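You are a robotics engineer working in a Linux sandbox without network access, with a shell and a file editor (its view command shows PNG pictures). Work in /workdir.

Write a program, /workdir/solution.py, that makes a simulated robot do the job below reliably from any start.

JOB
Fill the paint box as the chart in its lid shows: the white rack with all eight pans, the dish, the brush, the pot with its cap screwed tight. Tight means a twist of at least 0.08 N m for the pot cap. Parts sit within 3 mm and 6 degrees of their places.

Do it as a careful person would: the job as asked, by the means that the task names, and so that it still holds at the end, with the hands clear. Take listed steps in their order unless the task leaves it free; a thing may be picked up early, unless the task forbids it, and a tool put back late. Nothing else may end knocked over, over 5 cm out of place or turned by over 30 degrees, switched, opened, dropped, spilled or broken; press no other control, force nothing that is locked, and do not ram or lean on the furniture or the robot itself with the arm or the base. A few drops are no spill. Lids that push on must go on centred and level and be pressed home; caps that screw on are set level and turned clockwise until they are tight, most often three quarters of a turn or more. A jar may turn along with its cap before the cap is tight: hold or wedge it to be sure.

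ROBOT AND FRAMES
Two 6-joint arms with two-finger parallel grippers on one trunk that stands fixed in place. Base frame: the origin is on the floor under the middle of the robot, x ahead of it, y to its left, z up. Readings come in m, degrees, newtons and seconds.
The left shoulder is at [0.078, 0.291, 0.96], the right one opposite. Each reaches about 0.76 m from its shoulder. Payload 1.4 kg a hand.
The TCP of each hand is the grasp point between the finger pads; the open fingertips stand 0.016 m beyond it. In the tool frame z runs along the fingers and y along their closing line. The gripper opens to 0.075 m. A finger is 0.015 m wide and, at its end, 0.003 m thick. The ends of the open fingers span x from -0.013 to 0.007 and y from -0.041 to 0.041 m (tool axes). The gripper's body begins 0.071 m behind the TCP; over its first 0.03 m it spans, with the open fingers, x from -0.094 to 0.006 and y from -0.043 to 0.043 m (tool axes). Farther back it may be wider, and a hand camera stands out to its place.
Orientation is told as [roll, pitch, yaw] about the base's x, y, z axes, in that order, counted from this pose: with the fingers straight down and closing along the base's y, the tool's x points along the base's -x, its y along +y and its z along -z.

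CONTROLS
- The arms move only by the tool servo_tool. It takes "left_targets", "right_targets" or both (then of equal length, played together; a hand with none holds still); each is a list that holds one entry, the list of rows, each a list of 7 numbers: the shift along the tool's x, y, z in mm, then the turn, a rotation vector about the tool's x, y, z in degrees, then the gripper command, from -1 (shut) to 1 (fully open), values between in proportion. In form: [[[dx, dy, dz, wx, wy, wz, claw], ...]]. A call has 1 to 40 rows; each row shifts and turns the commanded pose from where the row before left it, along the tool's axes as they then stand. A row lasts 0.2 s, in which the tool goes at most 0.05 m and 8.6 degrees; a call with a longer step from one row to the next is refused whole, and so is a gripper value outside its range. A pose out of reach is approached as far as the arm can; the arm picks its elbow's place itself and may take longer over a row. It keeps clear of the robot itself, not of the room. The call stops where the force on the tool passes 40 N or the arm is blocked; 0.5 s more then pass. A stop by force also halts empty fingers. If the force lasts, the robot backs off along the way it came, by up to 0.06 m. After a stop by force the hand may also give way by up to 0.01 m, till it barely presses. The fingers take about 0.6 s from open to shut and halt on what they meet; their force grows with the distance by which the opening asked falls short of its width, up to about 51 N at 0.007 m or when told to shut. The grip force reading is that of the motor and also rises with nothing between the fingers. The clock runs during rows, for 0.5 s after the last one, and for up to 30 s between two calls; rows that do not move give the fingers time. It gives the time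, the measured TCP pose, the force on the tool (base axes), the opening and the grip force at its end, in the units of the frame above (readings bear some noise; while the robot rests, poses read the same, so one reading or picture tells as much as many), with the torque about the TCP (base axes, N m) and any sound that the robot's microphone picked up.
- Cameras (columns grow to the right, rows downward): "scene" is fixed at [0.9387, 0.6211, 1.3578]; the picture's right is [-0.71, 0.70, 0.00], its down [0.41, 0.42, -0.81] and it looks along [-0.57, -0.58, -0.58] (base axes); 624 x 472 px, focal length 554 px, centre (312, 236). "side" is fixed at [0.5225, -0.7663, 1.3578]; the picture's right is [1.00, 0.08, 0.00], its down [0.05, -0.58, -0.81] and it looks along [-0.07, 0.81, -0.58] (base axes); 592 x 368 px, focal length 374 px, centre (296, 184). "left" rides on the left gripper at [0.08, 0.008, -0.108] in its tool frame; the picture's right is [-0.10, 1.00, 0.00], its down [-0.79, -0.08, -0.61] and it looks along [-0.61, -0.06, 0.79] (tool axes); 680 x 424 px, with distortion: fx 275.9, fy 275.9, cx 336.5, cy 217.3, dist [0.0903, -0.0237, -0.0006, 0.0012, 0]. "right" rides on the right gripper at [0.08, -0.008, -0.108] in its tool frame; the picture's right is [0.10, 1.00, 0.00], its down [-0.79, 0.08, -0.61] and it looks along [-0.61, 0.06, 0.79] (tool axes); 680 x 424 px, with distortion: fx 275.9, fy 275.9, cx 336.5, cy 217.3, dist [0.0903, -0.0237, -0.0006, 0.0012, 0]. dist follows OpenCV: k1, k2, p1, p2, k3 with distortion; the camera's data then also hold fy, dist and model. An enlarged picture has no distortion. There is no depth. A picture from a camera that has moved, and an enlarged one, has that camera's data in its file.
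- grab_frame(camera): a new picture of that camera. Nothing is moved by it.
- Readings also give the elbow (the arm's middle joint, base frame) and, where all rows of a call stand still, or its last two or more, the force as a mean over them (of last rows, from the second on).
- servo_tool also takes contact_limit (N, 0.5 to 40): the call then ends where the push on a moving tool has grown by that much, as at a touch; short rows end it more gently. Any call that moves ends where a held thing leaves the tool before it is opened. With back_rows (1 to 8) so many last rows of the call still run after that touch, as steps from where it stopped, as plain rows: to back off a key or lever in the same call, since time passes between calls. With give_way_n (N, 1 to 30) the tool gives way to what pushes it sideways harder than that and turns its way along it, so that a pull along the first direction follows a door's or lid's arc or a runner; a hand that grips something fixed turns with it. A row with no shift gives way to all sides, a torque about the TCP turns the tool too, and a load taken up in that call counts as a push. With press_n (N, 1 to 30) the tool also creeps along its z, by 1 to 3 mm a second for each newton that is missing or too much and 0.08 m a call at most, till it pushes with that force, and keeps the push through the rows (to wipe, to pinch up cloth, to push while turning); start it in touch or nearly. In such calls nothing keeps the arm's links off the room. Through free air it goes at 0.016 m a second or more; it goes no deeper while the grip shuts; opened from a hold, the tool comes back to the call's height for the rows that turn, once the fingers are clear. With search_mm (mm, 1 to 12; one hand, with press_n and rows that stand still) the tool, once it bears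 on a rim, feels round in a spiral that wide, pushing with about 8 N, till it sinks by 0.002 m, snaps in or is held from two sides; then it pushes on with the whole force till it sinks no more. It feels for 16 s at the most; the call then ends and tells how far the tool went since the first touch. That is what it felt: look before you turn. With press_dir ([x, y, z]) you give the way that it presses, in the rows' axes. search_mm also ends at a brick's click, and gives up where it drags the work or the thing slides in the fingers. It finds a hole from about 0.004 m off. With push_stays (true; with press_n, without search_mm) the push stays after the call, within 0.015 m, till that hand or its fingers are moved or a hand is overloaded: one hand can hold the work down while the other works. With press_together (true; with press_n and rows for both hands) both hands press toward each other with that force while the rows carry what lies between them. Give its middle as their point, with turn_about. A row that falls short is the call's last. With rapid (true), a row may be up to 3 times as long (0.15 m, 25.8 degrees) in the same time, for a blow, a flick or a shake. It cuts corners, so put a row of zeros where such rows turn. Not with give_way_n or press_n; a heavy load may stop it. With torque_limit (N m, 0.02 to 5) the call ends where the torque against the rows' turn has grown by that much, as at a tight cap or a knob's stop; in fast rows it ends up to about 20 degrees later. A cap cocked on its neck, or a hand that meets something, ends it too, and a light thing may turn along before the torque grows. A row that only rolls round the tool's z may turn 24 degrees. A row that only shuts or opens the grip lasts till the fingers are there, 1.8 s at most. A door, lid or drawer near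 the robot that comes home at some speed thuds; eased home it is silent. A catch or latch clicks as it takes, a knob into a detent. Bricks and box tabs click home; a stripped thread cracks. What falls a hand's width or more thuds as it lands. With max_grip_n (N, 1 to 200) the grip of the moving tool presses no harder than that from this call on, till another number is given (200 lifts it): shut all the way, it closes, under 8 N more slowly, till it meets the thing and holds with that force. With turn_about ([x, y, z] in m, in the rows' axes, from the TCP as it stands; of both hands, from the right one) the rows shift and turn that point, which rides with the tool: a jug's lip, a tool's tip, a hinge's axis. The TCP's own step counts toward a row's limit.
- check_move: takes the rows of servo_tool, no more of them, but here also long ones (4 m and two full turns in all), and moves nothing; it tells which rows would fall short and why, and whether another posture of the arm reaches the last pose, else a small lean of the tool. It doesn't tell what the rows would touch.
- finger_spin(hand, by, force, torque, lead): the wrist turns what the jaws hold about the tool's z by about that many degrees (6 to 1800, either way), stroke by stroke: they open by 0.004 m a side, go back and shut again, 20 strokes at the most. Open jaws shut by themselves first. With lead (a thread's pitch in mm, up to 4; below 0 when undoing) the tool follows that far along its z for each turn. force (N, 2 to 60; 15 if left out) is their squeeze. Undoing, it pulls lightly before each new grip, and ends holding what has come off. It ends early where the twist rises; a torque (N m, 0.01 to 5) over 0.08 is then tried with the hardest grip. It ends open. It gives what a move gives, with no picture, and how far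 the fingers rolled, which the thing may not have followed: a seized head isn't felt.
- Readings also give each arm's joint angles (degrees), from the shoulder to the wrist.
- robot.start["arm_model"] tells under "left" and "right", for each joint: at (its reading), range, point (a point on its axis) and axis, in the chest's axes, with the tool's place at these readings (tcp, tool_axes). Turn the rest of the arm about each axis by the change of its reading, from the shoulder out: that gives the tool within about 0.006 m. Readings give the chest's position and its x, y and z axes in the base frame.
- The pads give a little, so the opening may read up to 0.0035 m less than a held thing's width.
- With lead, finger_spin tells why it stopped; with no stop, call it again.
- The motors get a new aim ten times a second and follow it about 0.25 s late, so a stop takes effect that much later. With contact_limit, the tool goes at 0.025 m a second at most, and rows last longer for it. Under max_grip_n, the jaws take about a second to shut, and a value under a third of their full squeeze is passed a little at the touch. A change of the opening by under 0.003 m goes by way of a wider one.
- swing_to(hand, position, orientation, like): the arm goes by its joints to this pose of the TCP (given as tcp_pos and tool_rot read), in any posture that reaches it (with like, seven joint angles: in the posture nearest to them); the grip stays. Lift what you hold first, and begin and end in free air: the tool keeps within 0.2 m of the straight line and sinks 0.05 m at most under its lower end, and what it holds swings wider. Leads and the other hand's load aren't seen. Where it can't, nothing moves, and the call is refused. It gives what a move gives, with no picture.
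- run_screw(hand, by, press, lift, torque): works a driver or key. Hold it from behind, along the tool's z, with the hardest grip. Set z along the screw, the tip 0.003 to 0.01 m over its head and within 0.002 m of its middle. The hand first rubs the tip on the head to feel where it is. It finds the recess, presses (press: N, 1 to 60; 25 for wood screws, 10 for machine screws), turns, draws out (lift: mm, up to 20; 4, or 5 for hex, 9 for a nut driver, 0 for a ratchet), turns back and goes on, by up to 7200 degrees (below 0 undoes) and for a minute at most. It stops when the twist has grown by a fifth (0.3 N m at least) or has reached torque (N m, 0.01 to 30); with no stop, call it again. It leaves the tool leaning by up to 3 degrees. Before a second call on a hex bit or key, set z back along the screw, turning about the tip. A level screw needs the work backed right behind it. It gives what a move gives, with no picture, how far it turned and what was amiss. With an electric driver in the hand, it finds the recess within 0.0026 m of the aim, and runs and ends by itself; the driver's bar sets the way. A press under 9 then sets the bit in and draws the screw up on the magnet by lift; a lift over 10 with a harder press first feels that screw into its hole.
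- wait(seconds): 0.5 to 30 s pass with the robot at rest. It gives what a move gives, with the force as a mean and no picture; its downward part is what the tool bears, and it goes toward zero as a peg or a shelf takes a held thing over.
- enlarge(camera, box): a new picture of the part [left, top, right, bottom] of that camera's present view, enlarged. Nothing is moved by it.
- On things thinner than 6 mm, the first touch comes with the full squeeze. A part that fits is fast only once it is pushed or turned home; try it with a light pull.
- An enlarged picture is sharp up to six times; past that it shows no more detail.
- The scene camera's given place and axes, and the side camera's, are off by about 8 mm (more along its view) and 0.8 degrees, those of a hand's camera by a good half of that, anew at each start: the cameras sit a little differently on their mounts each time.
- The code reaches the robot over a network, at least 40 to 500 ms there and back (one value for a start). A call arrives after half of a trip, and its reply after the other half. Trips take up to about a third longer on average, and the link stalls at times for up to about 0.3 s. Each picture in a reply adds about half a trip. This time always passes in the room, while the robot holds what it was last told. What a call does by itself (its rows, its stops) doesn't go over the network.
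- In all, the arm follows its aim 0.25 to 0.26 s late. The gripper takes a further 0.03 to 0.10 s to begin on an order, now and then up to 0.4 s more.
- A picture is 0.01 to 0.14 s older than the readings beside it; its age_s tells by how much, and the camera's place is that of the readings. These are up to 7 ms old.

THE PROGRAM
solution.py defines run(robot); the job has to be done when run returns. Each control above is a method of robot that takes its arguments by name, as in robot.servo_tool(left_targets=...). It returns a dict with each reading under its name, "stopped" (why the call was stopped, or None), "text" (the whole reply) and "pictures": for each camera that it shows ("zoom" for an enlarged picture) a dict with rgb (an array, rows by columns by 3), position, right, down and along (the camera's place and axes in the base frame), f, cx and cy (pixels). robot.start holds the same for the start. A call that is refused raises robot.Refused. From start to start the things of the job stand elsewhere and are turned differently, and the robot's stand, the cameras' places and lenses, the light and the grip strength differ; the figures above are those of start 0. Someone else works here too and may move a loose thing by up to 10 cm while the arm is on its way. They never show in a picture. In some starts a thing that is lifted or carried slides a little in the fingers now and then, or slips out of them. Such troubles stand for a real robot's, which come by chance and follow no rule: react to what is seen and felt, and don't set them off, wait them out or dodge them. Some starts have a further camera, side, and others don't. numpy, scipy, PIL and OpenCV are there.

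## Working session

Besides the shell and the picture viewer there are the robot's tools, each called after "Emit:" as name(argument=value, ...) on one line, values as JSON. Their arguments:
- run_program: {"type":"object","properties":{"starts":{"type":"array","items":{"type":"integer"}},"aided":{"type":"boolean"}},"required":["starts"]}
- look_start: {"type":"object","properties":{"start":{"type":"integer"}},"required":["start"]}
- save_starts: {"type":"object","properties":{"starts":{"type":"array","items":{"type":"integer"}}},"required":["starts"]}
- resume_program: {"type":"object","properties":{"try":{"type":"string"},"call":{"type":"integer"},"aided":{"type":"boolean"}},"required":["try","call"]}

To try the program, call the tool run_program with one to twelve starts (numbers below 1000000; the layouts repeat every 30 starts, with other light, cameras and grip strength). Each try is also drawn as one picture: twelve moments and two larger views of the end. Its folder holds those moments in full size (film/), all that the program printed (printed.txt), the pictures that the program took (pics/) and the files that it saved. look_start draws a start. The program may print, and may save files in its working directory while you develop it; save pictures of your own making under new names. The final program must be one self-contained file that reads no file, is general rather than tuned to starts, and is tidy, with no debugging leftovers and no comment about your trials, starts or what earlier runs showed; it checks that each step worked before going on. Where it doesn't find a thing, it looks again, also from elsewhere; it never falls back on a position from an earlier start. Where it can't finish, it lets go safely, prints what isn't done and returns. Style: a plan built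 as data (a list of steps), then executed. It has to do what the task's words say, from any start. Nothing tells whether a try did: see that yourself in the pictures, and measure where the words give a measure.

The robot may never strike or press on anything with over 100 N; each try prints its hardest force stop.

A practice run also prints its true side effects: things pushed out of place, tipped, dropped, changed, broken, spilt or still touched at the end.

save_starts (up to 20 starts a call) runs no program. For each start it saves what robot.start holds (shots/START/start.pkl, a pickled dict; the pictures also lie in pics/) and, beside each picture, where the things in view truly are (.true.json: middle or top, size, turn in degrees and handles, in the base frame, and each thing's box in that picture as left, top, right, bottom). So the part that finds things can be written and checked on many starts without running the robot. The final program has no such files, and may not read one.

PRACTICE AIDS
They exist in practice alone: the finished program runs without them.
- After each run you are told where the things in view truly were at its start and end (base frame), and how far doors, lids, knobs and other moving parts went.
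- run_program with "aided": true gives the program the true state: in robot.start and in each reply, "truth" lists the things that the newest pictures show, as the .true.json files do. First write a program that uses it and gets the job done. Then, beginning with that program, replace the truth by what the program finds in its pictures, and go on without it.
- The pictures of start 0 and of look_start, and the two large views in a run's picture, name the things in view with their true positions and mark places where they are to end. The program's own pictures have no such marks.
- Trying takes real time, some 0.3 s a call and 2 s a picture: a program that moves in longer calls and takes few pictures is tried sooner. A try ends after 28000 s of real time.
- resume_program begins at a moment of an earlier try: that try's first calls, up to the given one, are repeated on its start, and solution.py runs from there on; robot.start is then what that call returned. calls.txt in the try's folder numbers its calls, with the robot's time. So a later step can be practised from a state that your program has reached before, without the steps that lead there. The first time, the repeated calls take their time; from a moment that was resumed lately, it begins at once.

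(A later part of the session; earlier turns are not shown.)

```bash
cd /workdir; ls; wc -l src/*.py dev/*.py tools/*.py
```

```text
dev
pics
runs
shots
solution.py
src
start0
tools
view
   167 src/a_frames.py
   178 src/b_shapes.py
   248 src/c_vision.py
    73 src/d_parts.py
   111 src/e_filter.py
   167 src/f_arm.py
   121 src/g_world.py
    92 src/h_planner.py
   159 src/i_job.py
    18 dev/dbg.py
    49 dev/geo.py
    62 dev/h.py
    62 dev/kin.py
    39 dev/rec.py
  1332 dev/sol.py
    65 dev/tr.py
   188 dev/vis.py
    69 tools/ba.py
     6 tools/build.py
     6 tools/c0.py
    56 tools/c1.py
    38 tools/c2.py
    39 tools/c3.py
     4 tools/c4.py
    13 tools/c5.py
    13 tools/col.py
    16 tools/d1.py
     8 tools/d2.py
    10 tools/d3.py
     5 tools/d4.py
    29 tools/d5.py
     2 tools/ed.py
    15 tools/f1.py
    61 tools/fb.py
    16 tools/g1.py
    28 tools/g2.py
    17 tools/g3.py
     8 tools/j1.py
    10 tools/j2.py
    23 tools/k1.py
    19 tools/k2.py
    12 tools/k3.py
    12 tools/mont.py
    19 tools/p1.py
    25 tools/p2.py
    23 tools/p3.py
    33 tools/reach.py
    27 tools/reach2.py
    15 tools/reach3.py
    20 tools/rect.py
    32 tools/s1.py
    31 tools/s2.py
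    35 tools/s3.py
    10 tools/summ.py
    18 tools/summ2.py
    18 tools/t1.py
    25 tools/t2.py
    20 tools/t3.py
    16 tools/t4.py
    48 tools/t5.py
    25 tools/t6.py
     5 tools/tags.py
    12 tools/v1.py
  4123 total
```

```bash
cd /workdir; cat src/a_frames.py src/b_shapes.py
```

```text
"""Fills the paint box as the chart in its lid shows.

The parts are found by colour and measured by fitting their edges to the pictures. One Kalman
filter holds the places of the parts together with the errors of the arms and the cameras. The job
is a list of steps (see make_plan); each is carried out, looked at, and repeated if it did not hold.
Lengths are in metres, except in the tables of shapes and grips, which are in millimetres.
"""
import itertools
from collections import namedtuple

import cv2
import numpy as np
from scipy.optimize import linear_sum_assignment
from scipy.spatial import ConvexHull
from scipy.spatial.transform import Rotation

MM = 1e-3
DEG = np.pi / 180
UNITS = np.repeat([MM, DEG], 3)
TABLE = 0.76
SIDE = {"left": 1, "right": -1}
UP = np.array([0.0, 0.0, 1.0])


class Trouble(Exception):
    """A step could not be carried out as planned."""


# ---------------------------------------------------------------- poses and the arms' kinematics

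DOWN = np.diag([-1.0, 1.0, -1.0])
LIMITS = np.array([[-148, 173], [-88, 118], [2, 175], [-88, 88], [2, 178], [-118, 118]]) * DEG
UPPER_ARM, FOREARM, FOREARM_BEND = 0.264, np.hypot(0.245, 0.06), np.arctan2(0.245, 0.06)
WRIST_TO_TCP = np.array([0.1663, 0.0, -0.044])
HAND_MIDDLE, HAND_WEIGHT = np.array([-0.04, 0, -0.125]), 12.0
WRIST_GIVE, PLAY = np.array([0, 0, 0, 0.65, 0.6, 0]) * DEG, 0.13 * DEG


def turn(vector):
    return cv2.Rodrigues(np.asarray(vector, float))[0]


def turn_vector(R):
    return Rotation.from_matrix(R).as_rotvec()


def Rx(a):
    return np.array([[1, 0, 0], [0, np.cos(a), -np.sin(a)], [0, np.sin(a), np.cos(a)]])


def Ry(a):
    return np.array([[np.cos(a), 0, np.sin(a)], [0, 1, 0], [-np.sin(a), 0, np.cos(a)]])


def Rz(a):
    return np.array([[np.cos(a), -np.sin(a), 0], [np.sin(a), np.cos(a), 0], [0, 0, 1]])


def pose(R=np.eye(3), p=(0, 0, 0)):
    T = np.eye(4)
    T[:3, :3], T[:3, 3] = R, p
    return T


def shift(x=0.0, y=0.0, z=0.0):
    return pose(p=(x, y, z))


def on_table(x, y, yaw):
    return pose(Rz(yaw), (x, y, TABLE))


def yaw_of(T):
    return np.arctan2(T[1, 0], T[0, 0])


def inverse(T):
    return pose(T[:3, :3].T, -T[:3, :3].T @ T[:3, 3])


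def apply(T, points):
    return points @ T[:3, :3].T + T[:3, 3]


def nudge(T, twist):
    """T shifted, and turned about its own origin, along the outer axes."""
    return pose(turn(twist[3:]) @ T[:3, :3], T[:3, 3] + twist[:3])


def offset(T, origin):
    """The twist that nudges origin to T."""
    return np.r_[T[:3, 3] - origin[:3, 3], turn_vector(T[:3, :3] @ origin[:3, :3].T)]


def lever(arm):
    """Carries a twist over to a point that lies `arm` from its pivot."""
    A = np.eye(6)
    A[:3, 3:] = np.cross(arm, np.eye(3))
    return A


def spread(xy, z, tilt, yaw):
    """The covariance of a twist from its deviations in mm and degrees."""
    return np.diag([xy * MM, xy * MM, z * MM, tilt * DEG, tilt * DEG, yaw * DEG]) ** 2


def tool_axes(heading, lean):
    """Fingers down, leaning towards the heading, and closing across it."""
    return Rz(heading) @ Ry(-lean) @ DOWN


def shoulder(hand):
    return np.array([0.06, 0.3 * SIDE[hand], 0.96])


def links(hand, q):
    """The frames of the six joints and of the TCP."""
    s = SIDE[hand]
    steps = (pose(Rz(-s * q[0]), shoulder(hand)), pose(Ry(q[1]), (0.02, 0, 0)),
             pose(Ry(q[2] - np.pi / 2), (0, 0, UPPER_ARM)), pose(Ry(q[3]), (0.245, 0, 0.06)),
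             pose(Rz(s * (q[4] - np.pi / 2)), (0.074, 0, 0)), pose(Rx(-s * q[5])),
             pose(Ry(np.pi / 2), WRIST_TO_TCP))
    return np.array(list(itertools.accumulate(steps, np.matmul)))


def forward(hand, q):
    return links(hand, q)[-1]


def jacobian(hand, q, point):
    """The twist at a point of the hand for a turn of each joint."""
    F, s = links(hand, q), SIDE[hand]
    axes = np.array([-s * F[0, :3, 2], F[1, :3, 1], F[2, :3, 1], F[3, :3, 1], s * F[4, :3, 2], -s * F[5, :3, 0]])
    return np.vstack([np.cross(axes, point - F[:6, :3, 3]).T, axes.T])


def burden(hand, q):
    """The torque of the hand's weight on each joint."""
    return jacobian(hand, q, apply(forward(hand, q), HAND_MIDDLE))[2] * -HAND_WEIGHT


def joints(hand, T):
    """The joint angles for a pose of the TCP, or None if it is too far."""
    s = SIDE[hand]
    R = T[:3, :3] @ Ry(-np.pi / 2)
    wrist = T[:3, 3] - R @ WRIST_TO_TCP - shoulder(hand)
    heading = np.arctan2(wrist[1], wrist[0])
    R = Rz(-heading) @ R
    yaw, pitch = np.arcsin(np.clip(R[1, 0], -1, 1)), np.arctan2(-R[2, 0], R[0, 0])
    R = Rz(-yaw) @ Ry(-pitch) @ R
    out, up = np.hypot(*wrist[:2]) - 0.02 - 0.074 * np.cos(pitch), wrist[2] + 0.074 * np.sin(pitch)
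    cosine = (out ** 2 + up ** 2 - UPPER_ARM ** 2 - FOREARM ** 2) / (2 * UPPER_ARM * FOREARM)
    if abs(cosine) > 1:
        return None
    bend = np.arccos(cosine)
    lift = np.arctan2(out, up) - np.arctan2(FOREARM * np.sin(bend), UPPER_ARM + FOREARM * cosine)
    elbow = bend - FOREARM_BEND + np.pi / 2
    return np.array([-s * heading, lift, elbow, pitch - lift - elbow + np.pi / 2,
                     np.pi / 2 + s * yaw, -s * np.arctan2(R[2, 1], R[1, 1])])


def room(q):
    """What a posture keeps from the joints' stops, in degrees, and from the stretched arm, in 2 mm."""
    if q is None:
        return -1.0
    slack = (UPPER_ARM + FOREARM) * (1 - np.cos((q[2] + FOREARM_BEND - np.pi / 2) / 2))
    return min((q - LIMITS[:, 0]).min() / DEG, (LIMITS[:, 1] - q).min() / DEG, slack / (2 * MM) - 1)
# ---------------------------------------------------------------- shapes of the parts and the hand

COLOURS = {
    "table": (170, 94, 30), "white": (236, 217, 177), "hollow": (195, 173, 137), "wood": (95, 62, 42),
    "lining": (188, 159, 114), "brass": (190, 130, 25), "teal": (48, 98, 80), "handle": (182, 62, 43),
    "steel": (180, 158, 125), "hair": (100, 58, 35), "hand": (45, 38, 30),
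    "yellow": (238, 194, 48), "orange": (241, 120, 47), "red": (203, 60, 44), "pink": (242, 151, 150),
    "purple": (120, 69, 120), "blue": (71, 100, 160), "green": (71, 134, 62), "black": (68, 57, 44)}
PAINTS = ("yellow", "orange", "red", "pink", "purple", "blue", "green", "black")


class Shape:
    """A union of convex solids, each given by its corners and material, with points along its edges."""

    def __init__(self, solids, step):
        planes, first, colours, points, tangents, skin = [], [], [], [], [], []
        for corners, material in solids:
            corners = np.asarray(corners, float) * MM
            hull = ConvexHull(corners)
            _, faces, face_of = np.unique(hull.equations.round(5) + 0.0, axis=0, return_index=True, return_inverse=True)
            face_of = face_of.ravel()
            first.append(len(planes))
            planes += list(hull.equations[faces])
            colours += [COLOURS[material]] * len(faces)
            for i, k in np.argwhere(face_of[:, None] < face_of[hull.neighbors]):
                a, b = corners[np.delete(hull.simplices[i], k)]
                length = np.linalg.norm(b - a)
                if length > 0.4 * step * MM:
                    n = max(1, round(length / (step * MM)))
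                    points.append(a + np.outer((np.arange(n) + 0.5) / n, b - a))
                    tangents.append(np.tile((b - a) / length, (n, 1)))
            skin += list(corners[hull.simplices])
        self.planes, self.first = np.array(planes, np.float32), np.array(first)
        self.solid_of = np.searchsorted(self.first, np.arange(len(planes)), side="right") - 1
        self.colours, self.triangles = np.array(colours, float), np.array(skin)
        self.low, self.high = self.triangles.min((0, 1)), self.triangles.max((0, 1))
        self.middle, self.radius = (self.low + self.high) / 2, np.linalg.norm(self.high - self.low) / 2
        points, tangents = np.vstack(points), np.vstack(tangents)
        across = np.cross(tangents, [0.31, 0.53, 0.79])
        across /= np.linalg.norm(across, axis=1)[:, None]
        around = [np.cos(a) * across + np.sin(a) * np.cross(tangents, across) for a in np.arange(8) * np.pi / 4]
        exposed = np.any([self.distance(points + 0.1 * MM * way) > 0 for way in around], axis=0)
        self.points, self.tangents = points[exposed], tangents[exposed]
        self.faces = np.random.default_rng(0).uniform(self.low, self.high, (300, 3))

    def distance(self, points):
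        heights = points.astype(np.float32) @ self.planes[:, :3].T + self.planes[:, 3]
        return np.maximum.reduceat(heights, self.first, axis=1).min(1)

    def cast(self, eye, rays):
        """How far each ray goes before it hits, and the face that it hits."""
        slope = rays.astype(np.float32) @ self.planes[:, :3].T
        with np.errstate(divide="ignore", invalid="ignore"):
            t = -(self.planes[:, :3] @ eye + self.planes[:, 3]).astype(np.float32) / slope
        entry = np.where(slope < 0, t, np.float32(0))
        near = np.maximum.reduceat(entry, self.first, axis=1)
        far = np.minimum.reduceat(np.where(slope < 0, np.float32(9), t), self.first, axis=1)
        near[(near > far) | (near <= 0)] = 9
        return near.min(1), np.where(self.solid_of == near.argmin(1)[:, None], entry, -1).argmax(1)

    def skin(self, gap):
        """Points all over the surface, about `gap` apart."""
        weights = np.array([(i, j, 12 - i - j) for i in range(13) for j in range(13 - i)]) / 12
        points = (weights @ self.triangles).reshape(-1, 3)
        points = np.vstack([self.triangles.reshape(-1, 3), points[self.distance(points) > -0.1 * MM]])
        return points[np.unique(np.floor(points / gap), axis=0, return_index=True)[1]]


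def block(xs, ys, zs, material):
    return [(list(itertools.product(xs, ys, zs)), material)]


def slab(hx, hy, z0, z1, material):
    return block((-hx, hx), (-hy, hy), (z0, z1), material)


def walls(x, y, hx, hy, z0, z1, thick, material, bevel=0.0, drop=0.0):
    """Four walls round an opening of half-sizes hx and hy, bevelled on the inside."""
    section = [(0, z0), (0, z1 - drop), (bevel, z1), (thick, z1), (thick, z0)]
    ring = [(1, 1), (-1, 1), (-1, -1), (1, -1)]
    return [([(x + sx * (hx + out), y + sy * (hy + out), z) for sx, sy in (ring[k - 1], ring[k])
              for out, z in section], material) for k in range(4)]


def lathe(profile, material, sides=16):
    angles = np.arange(sides) * 2 * np.pi / sides
    return [([(r * np.cos(a), r * np.sin(a), z) for r, z in profile for a in angles], material)]


def tube(inner, outer, z0, z1, material, sides=20):
    angles = np.arange(sides + 1) * 2 * np.pi / sides
    return [([(r * np.cos(a), r * np.sin(a), z) for a in angles[k:k + 2] for r in (inner, outer)
              for z in (z0, z1)], material) for k in range(sides)]


def placed(T, solids):
    return [(apply(T, np.asarray(corners, float) * MM) / MM, material) for corners, material in solids]


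# The box's x points from its front to its hinge; long things lie along their own y; z is 0 underneath.
LINING = 8.2
WELLS = [side * (20.5 + 25.5 * k) for side, k in [(1, 3), (1, 2), (1, 1), (1, 0), (-1, 0), (-1, 1), (-1, 2), (-1, 3)]]
POCKETS = {"rack": (39.5, 0, 18.3, 111.4, 13.2), "dish": (-8, -30, 18.3, 60.5, 12.2),
           "pot": (-21, 85, 20.3, 20.3, 16.2), "brush": (-48, -30, 9.6, 81.4, 10.8)}
HINGE = pose(Ry(110 * DEG), (0.0695, 0, 0.018))
BRUSH_AXIS = pose(Rx(-np.pi / 2), (0, 0, 0.006))


def box_shape():
    solids = walls(0, 0, 61, 118.3, 0.8, 17.7, 6.7, "wood") + slab(61, 118.3, 0.8, LINING, "lining")
    for x, y, hx, hy, rim in POCKETS.values():
        solids += walls(x, y, hx, hy, LINING, rim, 3.1, "wood", 0.3, 1)
    x = POCKETS["brush"][0]
    for y in (0, -60):
        for xs, zs in (((x - 9.4, x + 9.4), (LINING, 15.7)), ((x - 9.4, x - 6.9), (15.7, 26)), ((x + 6.9, x + 9.4), (15.7, 26))):
            solids += block(xs, (y - 3.9, y + 3.9), zs, "brass")
    return Shape(solids, 4)


def lid_shape():
    return Shape(placed(HINGE, walls(-69.5, 0, 61, 118.3, 0, 30, 6.7, "wood")
                        + block((-137.5, -1.5), (-125, 125), (26, 30), "wood")), 6)


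def rack_shape():
    solids = slab(18.1, 109.4, 0.8, 3.4, "hollow") + slab(11.6, 5.3, 3.4, 26.5, "white")
    for y in WELLS:
        solids += walls(0, y, 15.2, 9.5, 3.4, 9.4, 2.9, "white", 0.8, 3.7)
    return Shape(solids, 2.5)


def dish_shape():
    solids = slab(16.3, 58.2, 0.8, 2.3, "hollow")
    for y in (-40.1, 0, 40.1):
        solids += walls(0, y, 16.3, 18.1, 0.8, 15.8, 1.8, "white")
    return Shape(solids, 2.5)


def brush_shape():
    return Shape(placed(BRUSH_AXIS, lathe([(4, 78), (5.6, 65), (5.6, -38)], "handle")
                        + lathe([(5.5, -38), (4, -58)], "steel")
                        + lathe([(4, -58), (4.3, -65), (0.3, -79)], "hair")), 2.5)


def pan_shape(paint):
    cake = [(sx * (14.1 - inset), sy * (8.7 - inset), z) for sx in (-1, 1) for sy in (-1, 1)
            for inset, z in ((0, 13.2), (0, 14.9), (0.7, 15.6))]
    return Shape(slab(15, 9.5, 0.4, 13.2, "white") + [(cake, paint)], 1.2)


def pot_shape():
    return Shape(slab(19.9, 19.9, 0.8, 20.1, "teal") + tube(11.6, 14.5, 20.1, 27.8, "teal"), 2)


def cap_shape():
    return Shape(lathe([(18.6, 0.8), (18.6, 10.7), (18.4, 11.5)], "white", 32), 2)


def stand_shape():
    """A red foot with an upright rod, which is no part of the job and must not be knocked over."""
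    return Shape(lathe([(48, 0.8), (48, 8)], "handle", 32) + slab(7, 7, 8, 40, "hollow") + slab(3, 3, 40, 197, "hollow"), 4)


def finger_solids(side):
    """In the tool's frame with the hand shut: sections of z, back x, front x, inner y and outer y."""
    sections = [(16, -5.7, 6.5, 0, 2.85), (-10.4, -27.7, 6.3, 0.5, 7.6), (-20, -37.6, 6.6, 1.5, 11.2),
                (-41.9, -55.4, 6.4, 2.3, 20.5), (-55, -96, 6.5, 2, 26), (-70, -96, 6.5, 2, 26)]
    return [([(x, side * y, z) for z, *sizes in sections[k:k + 2] for x in sizes[:2] for y in sizes[2:]], "hand")
            for k in range(5)]


FINGERS = {side: Shape(finger_solids(side), 1.5) for side in (-1, 1)}
PALM = Shape(block((-94, 6.5), (-43, 43), (-87, -69), "hand") + block((-72, -16), (-28, 28), (-195, -87), "hand"), 8)
CAMERA = Shape(block((68, 104), (-24, 24), (-140, -103), "hand") + block((-16, 70), (-14, 14), (-135, -108), "hand"), 8)


def hand_items(T, width):
    return [(FINGERS[side], T @ shift(y=side * width / 2)) for side in (-1, 1)] + [(PALM, T)]
```

```bash
cd /workdir; cat src/c_vision.py src/d_parts.py src/e_filter.py
```

```text
# ---------------------------------------------------------------- finding and measuring shapes in a picture

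SHEEN = np.array([18, 16, 14])
CELL = 0.002
TABLE_CELLS = np.stack(np.meshgrid(np.arange(0.22, 0.86, CELL), np.arange(-0.66, 0.62, CELL), [TABLE], indexing="ij"), -1)[:, :, 0]
# A fit: the pose, how well edges and colours agree with it, the share in view, and what it tells the filter.
Fit = namedtuple("Fit", "pose quality colours shown information pull floor")
NO_FIT = Fit(None, 0.0, 0.0, 0.0, None, None, None)


def mismatch(rgb, colour):
    """The squared distance of colours from a material's, which shade may darken and sheen may lighten."""
    colour = np.asarray(colour, np.float32)
    cov = 0.17 ** 2 * np.outer(colour, colour) + np.outer(SHEEN, SHEEN) + 55 * np.eye(3)
    return (((rgb - colour) @ np.linalg.cholesky(np.linalg.inv(cov)).astype(np.float32)) ** 2).sum(-1)


def likeness(rgb, colour):
    """The chance that colours are a material's, rather than the table's or something else's."""
    own, table = (np.exp(-0.5 * mismatch(rgb, c)) for c in (colour, COLOURS["table"]))
    return own / (own + table + 0.003)


def camera_pose(picture):
    U, _, V = np.linalg.svd(np.c_[picture["right"], picture["down"], picture["along"]])
    return pose(U @ V, picture["position"])


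class View:
    """A picture without distortion, brought to the brightness of COLOURS by the table in it."""

    def __init__(self, picture, camera, exposure):
        rgb, self.f, self.camera, self.T = picture["rgb"], float(picture["f"]), camera, camera.pose
        self.centre, self.size = np.array([picture["cx"], picture["cy"]]) - 0.5, np.array(rgb.shape[1::-1])
        if "dist" in picture:
            rgb = self.straighten(rgb, picture.get("fy", self.f), np.array(picture["dist"], float))
        red, green, blue = rgb[::4, ::4].reshape(-1, 3).T + 1.0
        table = (np.abs(green / red - 0.54) < 0.1) & (blue / red < 0.28)
        if exposure is None or table.mean() > 0.15:
            exposure = np.median(red[table]) / COLOURS["table"][0] if table.any() else 1.0
        self.exposure, self.rgb, self.blurred = exposure, rgb.astype(np.float32) / np.float32(exposure), {}

    def straighten(self, rgb, fy, distortion):
        lens = np.array([[self.f, 0, self.centre[0]], [0, fy, self.centre[1]], [0, 0, 1]])
        border = np.array([[[0, 0]], [[0, self.centre[1]]], [[self.centre[0], 0]]], float)
        rays = cv2.undistortPoints(border, lens, distortion)
        self.f = (np.linalg.norm(border - self.centre, axis=2) / np.linalg.norm(rays, axis=2)).max()
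        ideal = np.array([[self.f, 0, self.centre[0]], [0, self.f, self.centre[1]], [0, 0, 1]])
        maps = cv2.initUndistortRectifyMap(lens, distortion, None, ideal, rgb.shape[1::-1], cv2.CV_32FC1)
        return cv2.remap(rgb, *maps, cv2.INTER_CUBIC, borderMode=cv2.BORDER_REPLICATE)

    @property
    def eye(self):
        return self.T[:3, 3]

    def project(self, points):
        local = (points - self.eye) @ self.T[:3, :3]
        return self.f * local[..., :2] / np.maximum(local[..., 2:], 1e-3) + self.centre

    def rays(self, pixels):
        rays = np.c_[(pixels - self.centre) / self.f, np.ones(len(pixels))] @ self.T[:3, :3].T
        return rays / np.linalg.norm(rays, axis=1)[:, None]

    def inside(self, pixels):
        return ((pixels > 3) & (pixels < self.size - 4)).all(-1)

    def sample(self, pixels, blur=0.7):
        """The colours at a two-dimensional array of pixels."""
        blur = round(blur, 1)
        if blur not in self.blurred:
            self.blurred[blur] = cv2.GaussianBlur(self.rgb, (0, 0), blur)
        pixels = np.clip(pixels, -9, 4000).astype(np.float32)
        return cv2.remap(self.blurred[blur], pixels[..., 0], pixels[..., 1], cv2.INTER_LINEAR, borderMode=cv2.BORDER_REPLICATE)

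    def trace(self, items, pixels):
        """What each pixel should show: depth, which item, the surface's normal and its colour."""
        rays, count = self.rays(pixels), len(pixels)
        depth, item = np.full(count, 8.0), np.full(count, -1)
        normal, colour = np.tile(UP, (count, 1)), np.tile(np.array(COLOURS["table"], float), (count, 1))
        for k, (shape, T) in enumerate(items):
            middle = apply(T, shape.middle) - self.eye
            near = np.flatnonzero(middle @ middle - (rays @ middle) ** 2 < shape.radius ** 2)
            if len(near):
                far, face = shape.cast(apply(inverse(T), self.eye), rays[near] @ T[:3, :3])
                hit = far < depth[near]
                near, face = near[hit], face[hit]
                depth[near], item[near] = far[hit], k
                normal[near], colour[near] = shape.planes[face, :3] @ T[:3, :3].T, shape.colours[face]
        light = np.clip(normal[:, 2:], 0, 1)
        return depth, item, normal, colour * (light + (1 - light) * np.array([0.66, 0.57, 0.52]))


class Outline:
    """The edges of a shape that a view should show, with the step in colour expected across each."""

    def __init__(self, view, shape, T, others, most, gap):
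        self.view, items = view, [(shape, T), *others]
        points = apply(T, shape.points)
        pixels, distance = view.project(points), np.linalg.norm(points - view.eye, axis=1)
        along = view.project(points + shape.tangents @ T[:3, :3].T * 1e-4) - pixels
        length = np.linalg.norm(along, axis=1)
        chosen = np.flatnonzero(view.inside(pixels) & (length * distance / view.f > 0.25e-4))
        chosen = np.random.default_rng(0).permutation(chosen)[:most]
        pixels, distance = pixels[chosen], distance[chosen]
        across = along[chosen, ::-1] * [-1, 1] / length[chosen, None]

        def both_sides(gap):
            return [a.reshape(2, len(pixels), *a.shape[1:])
                    for a in view.trace(items, np.vstack([pixels - gap * across, pixels + gap * across]))]

        depth, item, normal, colour = both_sides(0.15)
        slack = 4e-4 + distance / view.f
        seen = ((np.abs(depth - distance) < slack) & (item == 0)).any(0) & (depth.min(0) > distance - slack)
        seen &= (np.abs(colour[0] - colour[1]).max(1) > 25) | ((normal[0] * normal[1]).sum(1) < 0.8)
        chosen, pixels, across = chosen[seen], pixels[seen], across[seen]
        a, b = both_sides(gap)[3]
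        noise = 0.05 * (a[:, :, None] * a[:, None] + b[:, :, None] * b[:, None]) + 150 * np.eye(3)
        axis = np.linalg.solve(noise, (b - a)[:, :, None])[:, :, 0]
        power = (axis * (b - a)).sum(1)
        strong = power > 0.6
        self.points, self.across = shape.points[chosen[strong]], across[strong]
        self.axis, self.weight = axis[strong] / power[strong, None], np.clip(power[strong] / 6, 0.15, 1)

    def scores(self, poses, blur, most=170):
        """How well the edges show for each of many poses."""
        points = self.points[:most] @ poses[:, :3, :3].transpose(0, 2, 1) + poses[:, None, :3, 3]
        pixels, across = self.view.project(points), self.across[:most] * (1 + 1.2 * blur)
        step = self.view.sample(pixels + across, blur) - self.view.sample(pixels - across, blur)
        step = np.clip(np.einsum("pnc,nc->pn", step, self.axis[:most]), -0.15, 0.5) * self.view.inside(pixels)
        return 2 * step @ self.weight[:most] / self.weight[:most].sum()

    def match(self, T, reach):
        """The nearest strong edge in the picture across each point, and its strength."""
        pixels, span = self.view.project(apply(T, self.points)), np.arange(-reach - 3, reach + 4)
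        profile = (self.view.sample(pixels[:, None] + span[:, None] * self.across[:, None]) * self.axis[:, None]).sum(2)
        slope, span = 0.7 * (profile[:, 3:-1] - profile[:, 1:-3]) + 0.3 * (profile[:, 4:] - profile[:, :-4]), span[3:-3]
        before, at, after = slope[:, :-2], slope[:, 1:-1], slope[:, 2:]
        peak = (at >= before) & (at > after)
        best = (peak * (np.clip(at, 0, 0.5) + 0.1 * at) * np.exp(-0.5 * (span / (0.7 * reach)) ** 2)).argmax(1)
        before, at, after, peak = (a[np.arange(len(best)), best] for a in (before, at, after, peak))
        found = span[best] + np.clip(0.5 * (before - after) / np.minimum(before - 2 * at + after, -1e-6), -0.5, 0.5)
        return pixels + found[:, None] * self.across, np.clip(at / 0.3 - 0.2, 0, 1) * peak * self.view.inside(pixels)

    def misfit(self, T, found):
        return ((found - self.view.project(apply(T, self.points))) * self.across).sum(1)

    def slopes(self, T, directions):
        """How far each point moves along its direction in the picture for a twist of the shape."""
        view, points = self.view, apply(T, self.points)
        local = (points - view.eye) @ view.T[:3, :3]
        way = np.c_[directions, -(directions * local[:, :2]).sum(1) / local[:, 2]] * view.f / local[:, 2:] @ view.T[:3, :3].T
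        return np.c_[way, np.cross(points - T[:3, 3], way)]


def search(view, shape, T, doubt, others):
    """The pose within the doubt at which the edges show best, from a coarse grid to a fine one."""
    prior, root, limit = T, np.linalg.cholesky(doubt), np.inf
    while True:
        outline = Outline(view, shape, T, others, 900, 2.5)
        if len(outline.points) < 12:
            return T
        J = np.vstack([outline.slopes(T, a) for a in (outline.across, outline.across[:, ::-1] * [-1, 1])]) @ root
        power, modes = np.linalg.eigh(J.T @ J / len(outline.points))
        size = np.sqrt(np.maximum(power, 1e-9))
        span, step = np.minimum(3 * size, limit), 2.0
        while np.prod(2 * np.round(span / step) + 1) > 3000:
            step *= 1.1
        grid = np.stack(np.meshgrid(*[np.arange(-n, n + 1) for n in np.round(span / step)]), -1).reshape(-1, 6)
        twists = (grid * step / size) @ (root @ modes).T
        poses = np.tile(T, (len(twists), 1, 1))
        poses[:, :3, :3] = Rotation.from_rotvec(twists[:, 3:]).as_matrix() @ T[:3, :3]
        poses[:, :3, 3] += twists[:, :3]
        surprise = (np.linalg.solve(root, (twists + offset(T, prior)).T) ** 2).sum(0)
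        T = poses[(outline.scores(poses, max(0.7, 0.4 * step)) - 0.005 * surprise).argmax()]
        if step < 3.5:
            return T
        limit = min(1.2 * step, 0.6 * limit)


def surface_check(view, shape, T, others):
    """The share of a shape that is in view, and the share of its upward faces that have their colour."""
    pixels = view.project(apply(T, shape.faces))
    alone = view.trace([(shape, T)], pixels)[1] == 0
    _, item, normal, colour = view.trace([(shape, T), *others], pixels)
    shown = (item == 0) & view.inside(pixels)
    share, upward = shown.sum() / max(alone.sum(), 1), shown & (normal[:, 2] > 0.6)
    if upward.sum() < 5:
        return share, 1.0
    seen, colour = view.sample(pixels[None, upward])[0], colour[upward].round()
    return share, sum(likeness(seen[(colour == c).all(1)], c).sum() for c in np.unique(colour, axis=0)) / len(seen)


def fit_floor(view, points, origin):
    """The doubt that no number of edge points takes away, as the shapes are not exact."""
    middle = points.mean(0)
    ray, size = middle - view.eye, np.linalg.norm(points.std(0))
    across = 0.08 * MM + 0.25 * np.linalg.norm(ray) / view.f
    floor = np.diag(np.repeat([across, across / size], 3) ** 2)
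    floor[:3, :3] += np.outer(ray, ray) * (1.3 * across / size) ** 2
    return lever(origin - middle) @ floor @ lever(origin - middle).T


def measure(view, shape, prior, doubt, others):
    """Fits a shape that is expected at a pose, within a doubt, to the edges in a view."""
    T, expectation = search(view, shape, prior, doubt, others), np.linalg.inv(doubt)
    for reach in (6, 4, 3, 2):
        if reach in (6, 3):
            outline = Outline(view, shape, T, others, 2000, 1.5)
            if len(outline.points) < 12:
                return NO_FIT
        found, strength = outline.match(T, reach)
        for share in (0.6, 0.45, 0.3, 0.25):
            misfit, J = outline.misfit(T, found), outline.slopes(T, outline.across)
            weight = outline.weight * strength / (1 + (misfit / max(0.8, reach * share)) ** 2) ** 2
            weight *= 2 * min(1, 40 / max(weight.sum(), 1e-9))
            information = J.T @ (J * weight[:, None])
            T = nudge(T, np.linalg.solve(information + expectation, J.T @ (weight * misfit) - expectation @ offset(T, prior)))
    edges = np.average(strength * np.exp(-0.5 * (outline.misfit(T, found) / 1.3) ** 2), weights=outline.weight)
    shown, colours = surface_check(view, shape, T, others)
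    floor = fit_floor(view, apply(T, outline.points), T[:3, 3])
    return Fit(T, edges, min(1, 0.25 + colours), shown, information, (information + expectation) @ offset(T, prior), floor)


def spot(view, colour, patch, yaws, others):
    """The few places and headings where a patch of a colour shows best on the table, beside other things."""
    hx, hy, height = np.array(patch) * MM
    mask = likeness(cv2.GaussianBlur(view.rgb, (0, 0), 0.7), COLOURS[colour])
    for shape, T in others:
        points = apply(T, shape.points)
        points = points[(points - view.eye) @ view.T[:3, 2] > 0.01]
        if len(points):
            cv2.fillConvexPoly(mask, cv2.convexHull(view.project(points).round().astype(np.int32)), 0)
    pixels = np.clip(view.project(TABLE_CELLS + height * UP), -9, 4000).astype(np.float32)
    mask = cv2.remap(mask, pixels[..., 0], pixels[..., 1], cv2.INTER_LINEAR)
    n = int(np.hypot(hx, hy) / CELL) + 6
    x, y = np.mgrid[-n:n + 1, -n:n + 1] * CELL
    responses = []
    for yaw in yaws:
        outside = np.maximum(np.abs(x * np.cos(yaw) + y * np.sin(yaw)) - hx, np.abs(y * np.cos(yaw) - x * np.sin(yaw)) - hy)
        core, ring = outside <= 0, (outside > 0.004) & (outside < 0.01)
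        responses.append(cv2.filter2D(mask, -1, (core / core.sum() - 0.8 * ring / ring.sum()).astype(np.float32),
                                      borderType=cv2.BORDER_CONSTANT))
    best, places = np.max(responses, axis=0), []
    while len(places) < 3 and best.max() > 0.15:
        i, j = np.unravel_index(best.argmax(), best.shape)
        places.append(on_table(*TABLE_CELLS[i, j, :2], yaws[np.argmax([r[i, j] for r in responses])]))
        best[np.linalg.norm(TABLE_CELLS - TABLE_CELLS[i, j], axis=2) < 0.025] = 0
    return places
# ---------------------------------------------------------------- the parts and how they can be held

# A grip: the headings that the hand may have on the part, the width between the pads, the height of
# the lowest fingertip corner, and how far each finger stands off before it shuts.
Grip = namedtuple("Grip", "headings width tips gap")
# How a part is looked for: its main colour, that colour's half-sizes and height, the headings and
# the variants to try, and the quality of fit from which on it is surely the part.
Look = namedtuple("Look", "colour patch yaws variants sure")
# How a part is handled: the turns that leave it the same, its grips, and the squeeze in newtons.
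Handling = namedtuple("Handling", "turns grips squeeze")


def spins(count):
    return [pose(Rz(2 * np.pi * k / count)) for k in range(count)]


LOOKS = {
    "box": Look("lining", (60, 118, 9), np.arange(-40, 41, 8), spins(1), 0.48),
    "rack": Look("white", (18, 111, 8), np.arange(-90, 90, 6), spins(1), 0.48),
    "dish": Look("white", (18, 60, 12), np.arange(-90, 90, 9), spins(1), 0.58),
    "stand": Look("handle", (42, 42, 8), np.zeros(1), spins(1), 0.45),
    "brush": Look("handle", (5, 60, 8), np.arange(-90, 90, 5), [T @ shift(y=-0.02) for T in spins(2)], 0.5),
    "pot": Look("teal", (20, 20, 20), np.arange(-45, 45, 10), spins(1) + [pose(Rz(np.pi / 4))], 0.55),
    "cap": Look("white", (16, 16, 12), np.zeros(1), spins(1), 0.62),
    **{paint: Look(paint, (14, 9, 15), np.arange(-90, 90, 12), spins(1), 0.62) for paint in PAINTS}}
ROLLS = [shift(z=0.006) @ pose(Ry(a * DEG)) @ shift(z=-0.006) for a in (0, -12, 12, -24, 24, -36, 36)]
HANDLING = {
    "rack": Handling(spins(1), [Grip((0, 180), 10.6, 20.5, 5), Grip((90, -90), 23.3, 15, 5)], 40),
    "dish": Handling(spins(2), [Grip((0,), 42, 7.5, 5), Grip((90,), 36, 7.5, 6)], 25),
    "brush": Handling(ROLLS, [Grip((90, -90), 11.5, 2, 7)], 25),
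    "pot": Handling(spins(4), [Grip((0,), 40, 10.5, 7)], 25),
    "cap": Handling(spins(24), [Grip((0,), 37, 4, 7)], 25),
    **{paint: Handling(spins(2), [Grip((0,), 19, 7.5, 6), Grip((90,), 30, 7.5, 6)], 25) for paint in PAINTS}}
LEANS = np.array([0, 8, 16, 24, 30, 36, 42, 48, -10, -20]) * DEG
PAD = np.array([-0.001, 0, 0.0115])
TIP_CORNERS = np.array([[-0.0057, 0, 0.016], [0.0065, 0, 0.016]])


def grasps(handling):
    """Each way to hold a part: the grip, and the tool's pose in the part's frame."""
    axes = [(grip, tool_axes(heading * DEG, lean)) for grip in handling.grips for heading in grip.headings for lean in LEANS]
    return [(grip, pose(R, (*-(R @ PAD)[:2], grip.tips * MM - (TIP_CORNERS @ R[2]).min()))) for grip, R in axes]


def with_margin(points):
    return np.c_[points, np.minimum(0.06 * np.linalg.norm(points - [0, 0, 0.016], axis=1), 0.008)]


FINGER_SKIN = {side: with_margin(np.vstack([shape.skin(0.009), shape.points[shape.points[:, 2] > -0.005][::2]]))
               for side, shape in FINGERS.items()}
BODY_SKIN = with_margin(np.vstack([PALM.skin(0.014), CAMERA.skin(0.014)]))
# Points and radii along the forearm and the wrist's motors, by link.
ARM_BALLS = {2: [(0.245 * t, 0, 0.06, 0.045) for t in (0.4, 0.6, 0.8, 1)],
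             3: [(0.074, 0, z, 0.04) for z in (0, 0.03, 0.06)] + [(0.035, 0, 0.06, 0.04)]}


def body_points(hand, q, width):
    """Points on the arm and the hand, each with the distance that it should keep from things."""
    frames = links(hand, q)
    skin = np.vstack([FINGER_SKIN[side] + [0, side * width / 2, 0, 0] for side in (-1, 1)] + [BODY_SKIN])
    groups = [(frames[-1], skin)] + [(frames[link], np.array(balls)) for link, balls in ARM_BALLS.items()]
    return np.vstack([np.c_[apply(T, points[:, :3]), points[:, 3]] for T, points in groups])


def clearance(points, obstacles, enough=0.02):
    """The least room that points with margins have to the table and the obstacles."""
    least = min(enough, (points[:, 2] - points[:, 3]).min() - TABLE)
    for shape, T in obstacles:
        local = apply(inverse(T), points[:, :3])
        near = np.maximum(shape.low - local, local - shape.high).max(1) - points[:, 3] < least
        if near.any():
            least = min(least, (shape.distance(local[near]) - points[near, 3]).min())
    return least
# ---------------------------------------------------------------- what is known about where things are

class Filter:
    """A Kalman filter over the errors of all frames, six numbers to each."""

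    def __init__(self):
        self.frames, self.cov = [], np.zeros((0, 0))

    def update(self, H, information, pull, floor):
        gain = self.cov @ H.T @ np.linalg.inv(np.eye(6) + information @ (H @ self.cov @ H.T + floor))
        self.cov = self.cov - gain @ information @ H @ self.cov
        self.cov = (self.cov + self.cov.T) / 2
        for frame, twist in zip(self.frames, (gain @ pull).reshape(-1, 6)):
            frame.correct(twist)

    def mix(self, slot, rows):
        """Replaces the errors in a slot by a linear mix of all errors."""
        self.cov[slot] = rows @ self.cov
        self.cov[:, slot] = self.cov @ rows.T


class Frame:
    """An uncertain pose that rides on a parent frame, or stands in the room."""

    def __init__(self, kalman, local, doubt, parent=None):
        self.kalman, self.slot = kalman, slice(len(kalman.cov), len(kalman.cov) + 6)
        kalman.frames.append(self)
        kalman.cov = np.pad(kalman.cov, (0, 6))
        self.reset(local, doubt, parent)

    @property
    def outer(self):
        return self.parent.pose if self.parent else np.eye(4)

    @property
    def pose(self):
        return self.outer @ self.local

    def own_slope(self, point):
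        return lever(point - self.pose[:3, 3]) @ np.kron(np.eye(2), self.outer[:3, :3])

    def slope(self, point):
        """How the twist at a point that rides on this frame depends on the filter's errors."""
        H = self.parent.slope(point) if self.parent else np.zeros((6, len(self.kalman.cov)))
        H[:, self.slot] += self.own_slope(point)
        return H

    def correct(self, twist):
        self.local = nudge(self.local, twist)

    def loosen(self, doubt):
        self.kalman.cov[self.slot, self.slot] += doubt

    def fade(self, share):
        self.kalman.cov[self.slot] *= share
        self.kalman.cov[:, self.slot] *= share

    def reset(self, local, doubt, parent=None):
        self.local, self.parent = local, parent
        self.fade(0)
        self.loosen(doubt)

    def attach(self, parent):
        """Lets the frame ride on another parent from where it is."""
        T = self.pose
        H = self.slope(T[:3, 3]) - (parent.slope(T[:3, 3]) if parent else 0)
        self.parent = parent
        self.local = inverse(self.outer) @ T
        self.kalman.mix(self.slot, np.kron(np.eye(2), self.outer[:3, :3].T) @ H)

    def against(self, other, local):
        """The offset from a pose on another frame, in that frame's axes, and how it depends on the errors."""
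        point = self.pose[:3, 3]
        H = np.kron(np.eye(2), other.pose[:3, :3].T) @ (self.slope(point) - other.slope(point))
        return offset(inverse(other.pose) @ self.pose, local), H

    def expect(self, other, local, deviations):
        """Tells the filter that the pose on another frame is about this, by deviations in mm and degrees."""
        off, H = self.against(other, local)
        information = np.diag((np.array(deviations) * UNITS) ** -2.0)
        self.kalman.update(H, information, -information @ off, 0)

    def surprise(self, other, local, deviations):
        """By how many deviations the frame seems to be off a pose on another frame."""
        off, H = self.against(other, local)
        return np.sqrt(off @ np.linalg.solve(H @ self.kalman.cov @ H.T + np.diag(np.array(deviations) * UNITS) ** 2, off))


class Linkage(Frame):
    """An arm's joints: they are off their readings by offsets, by the first one's play and by the wrist's sag."""

    def __init__(self, kalman, hand, base):
        super().__init__(kalman, np.eye(4), np.diag(np.array([0.5, 1, 1, 2, 1.3, 2.3]) * DEG) ** 2, base)
        self.hand, self.offsets, self.play, self.q = hand, np.zeros(6), 0.0, None

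    def errors(self, q):
        return self.offsets + WRIST_GIVE * burden(self.hand, q) + self.play * np.eye(6)[0]

    def read(self, q):
        if self.q is not None:
            self.play = np.clip(self.play - (q - self.q)[0], -PLAY, PLAY)
        self.q = q
        self.correct(np.zeros(6))

    def own_slope(self, point):
        J = jacobian(self.hand, self.q + self.offsets, apply(inverse(self.outer), point))
        return np.kron(np.eye(2), self.outer[:3, :3]) @ J

    def correct(self, twist):
        self.offsets = self.offsets + twist
        self.local = forward(self.hand, self.q + self.errors(self.q))
```

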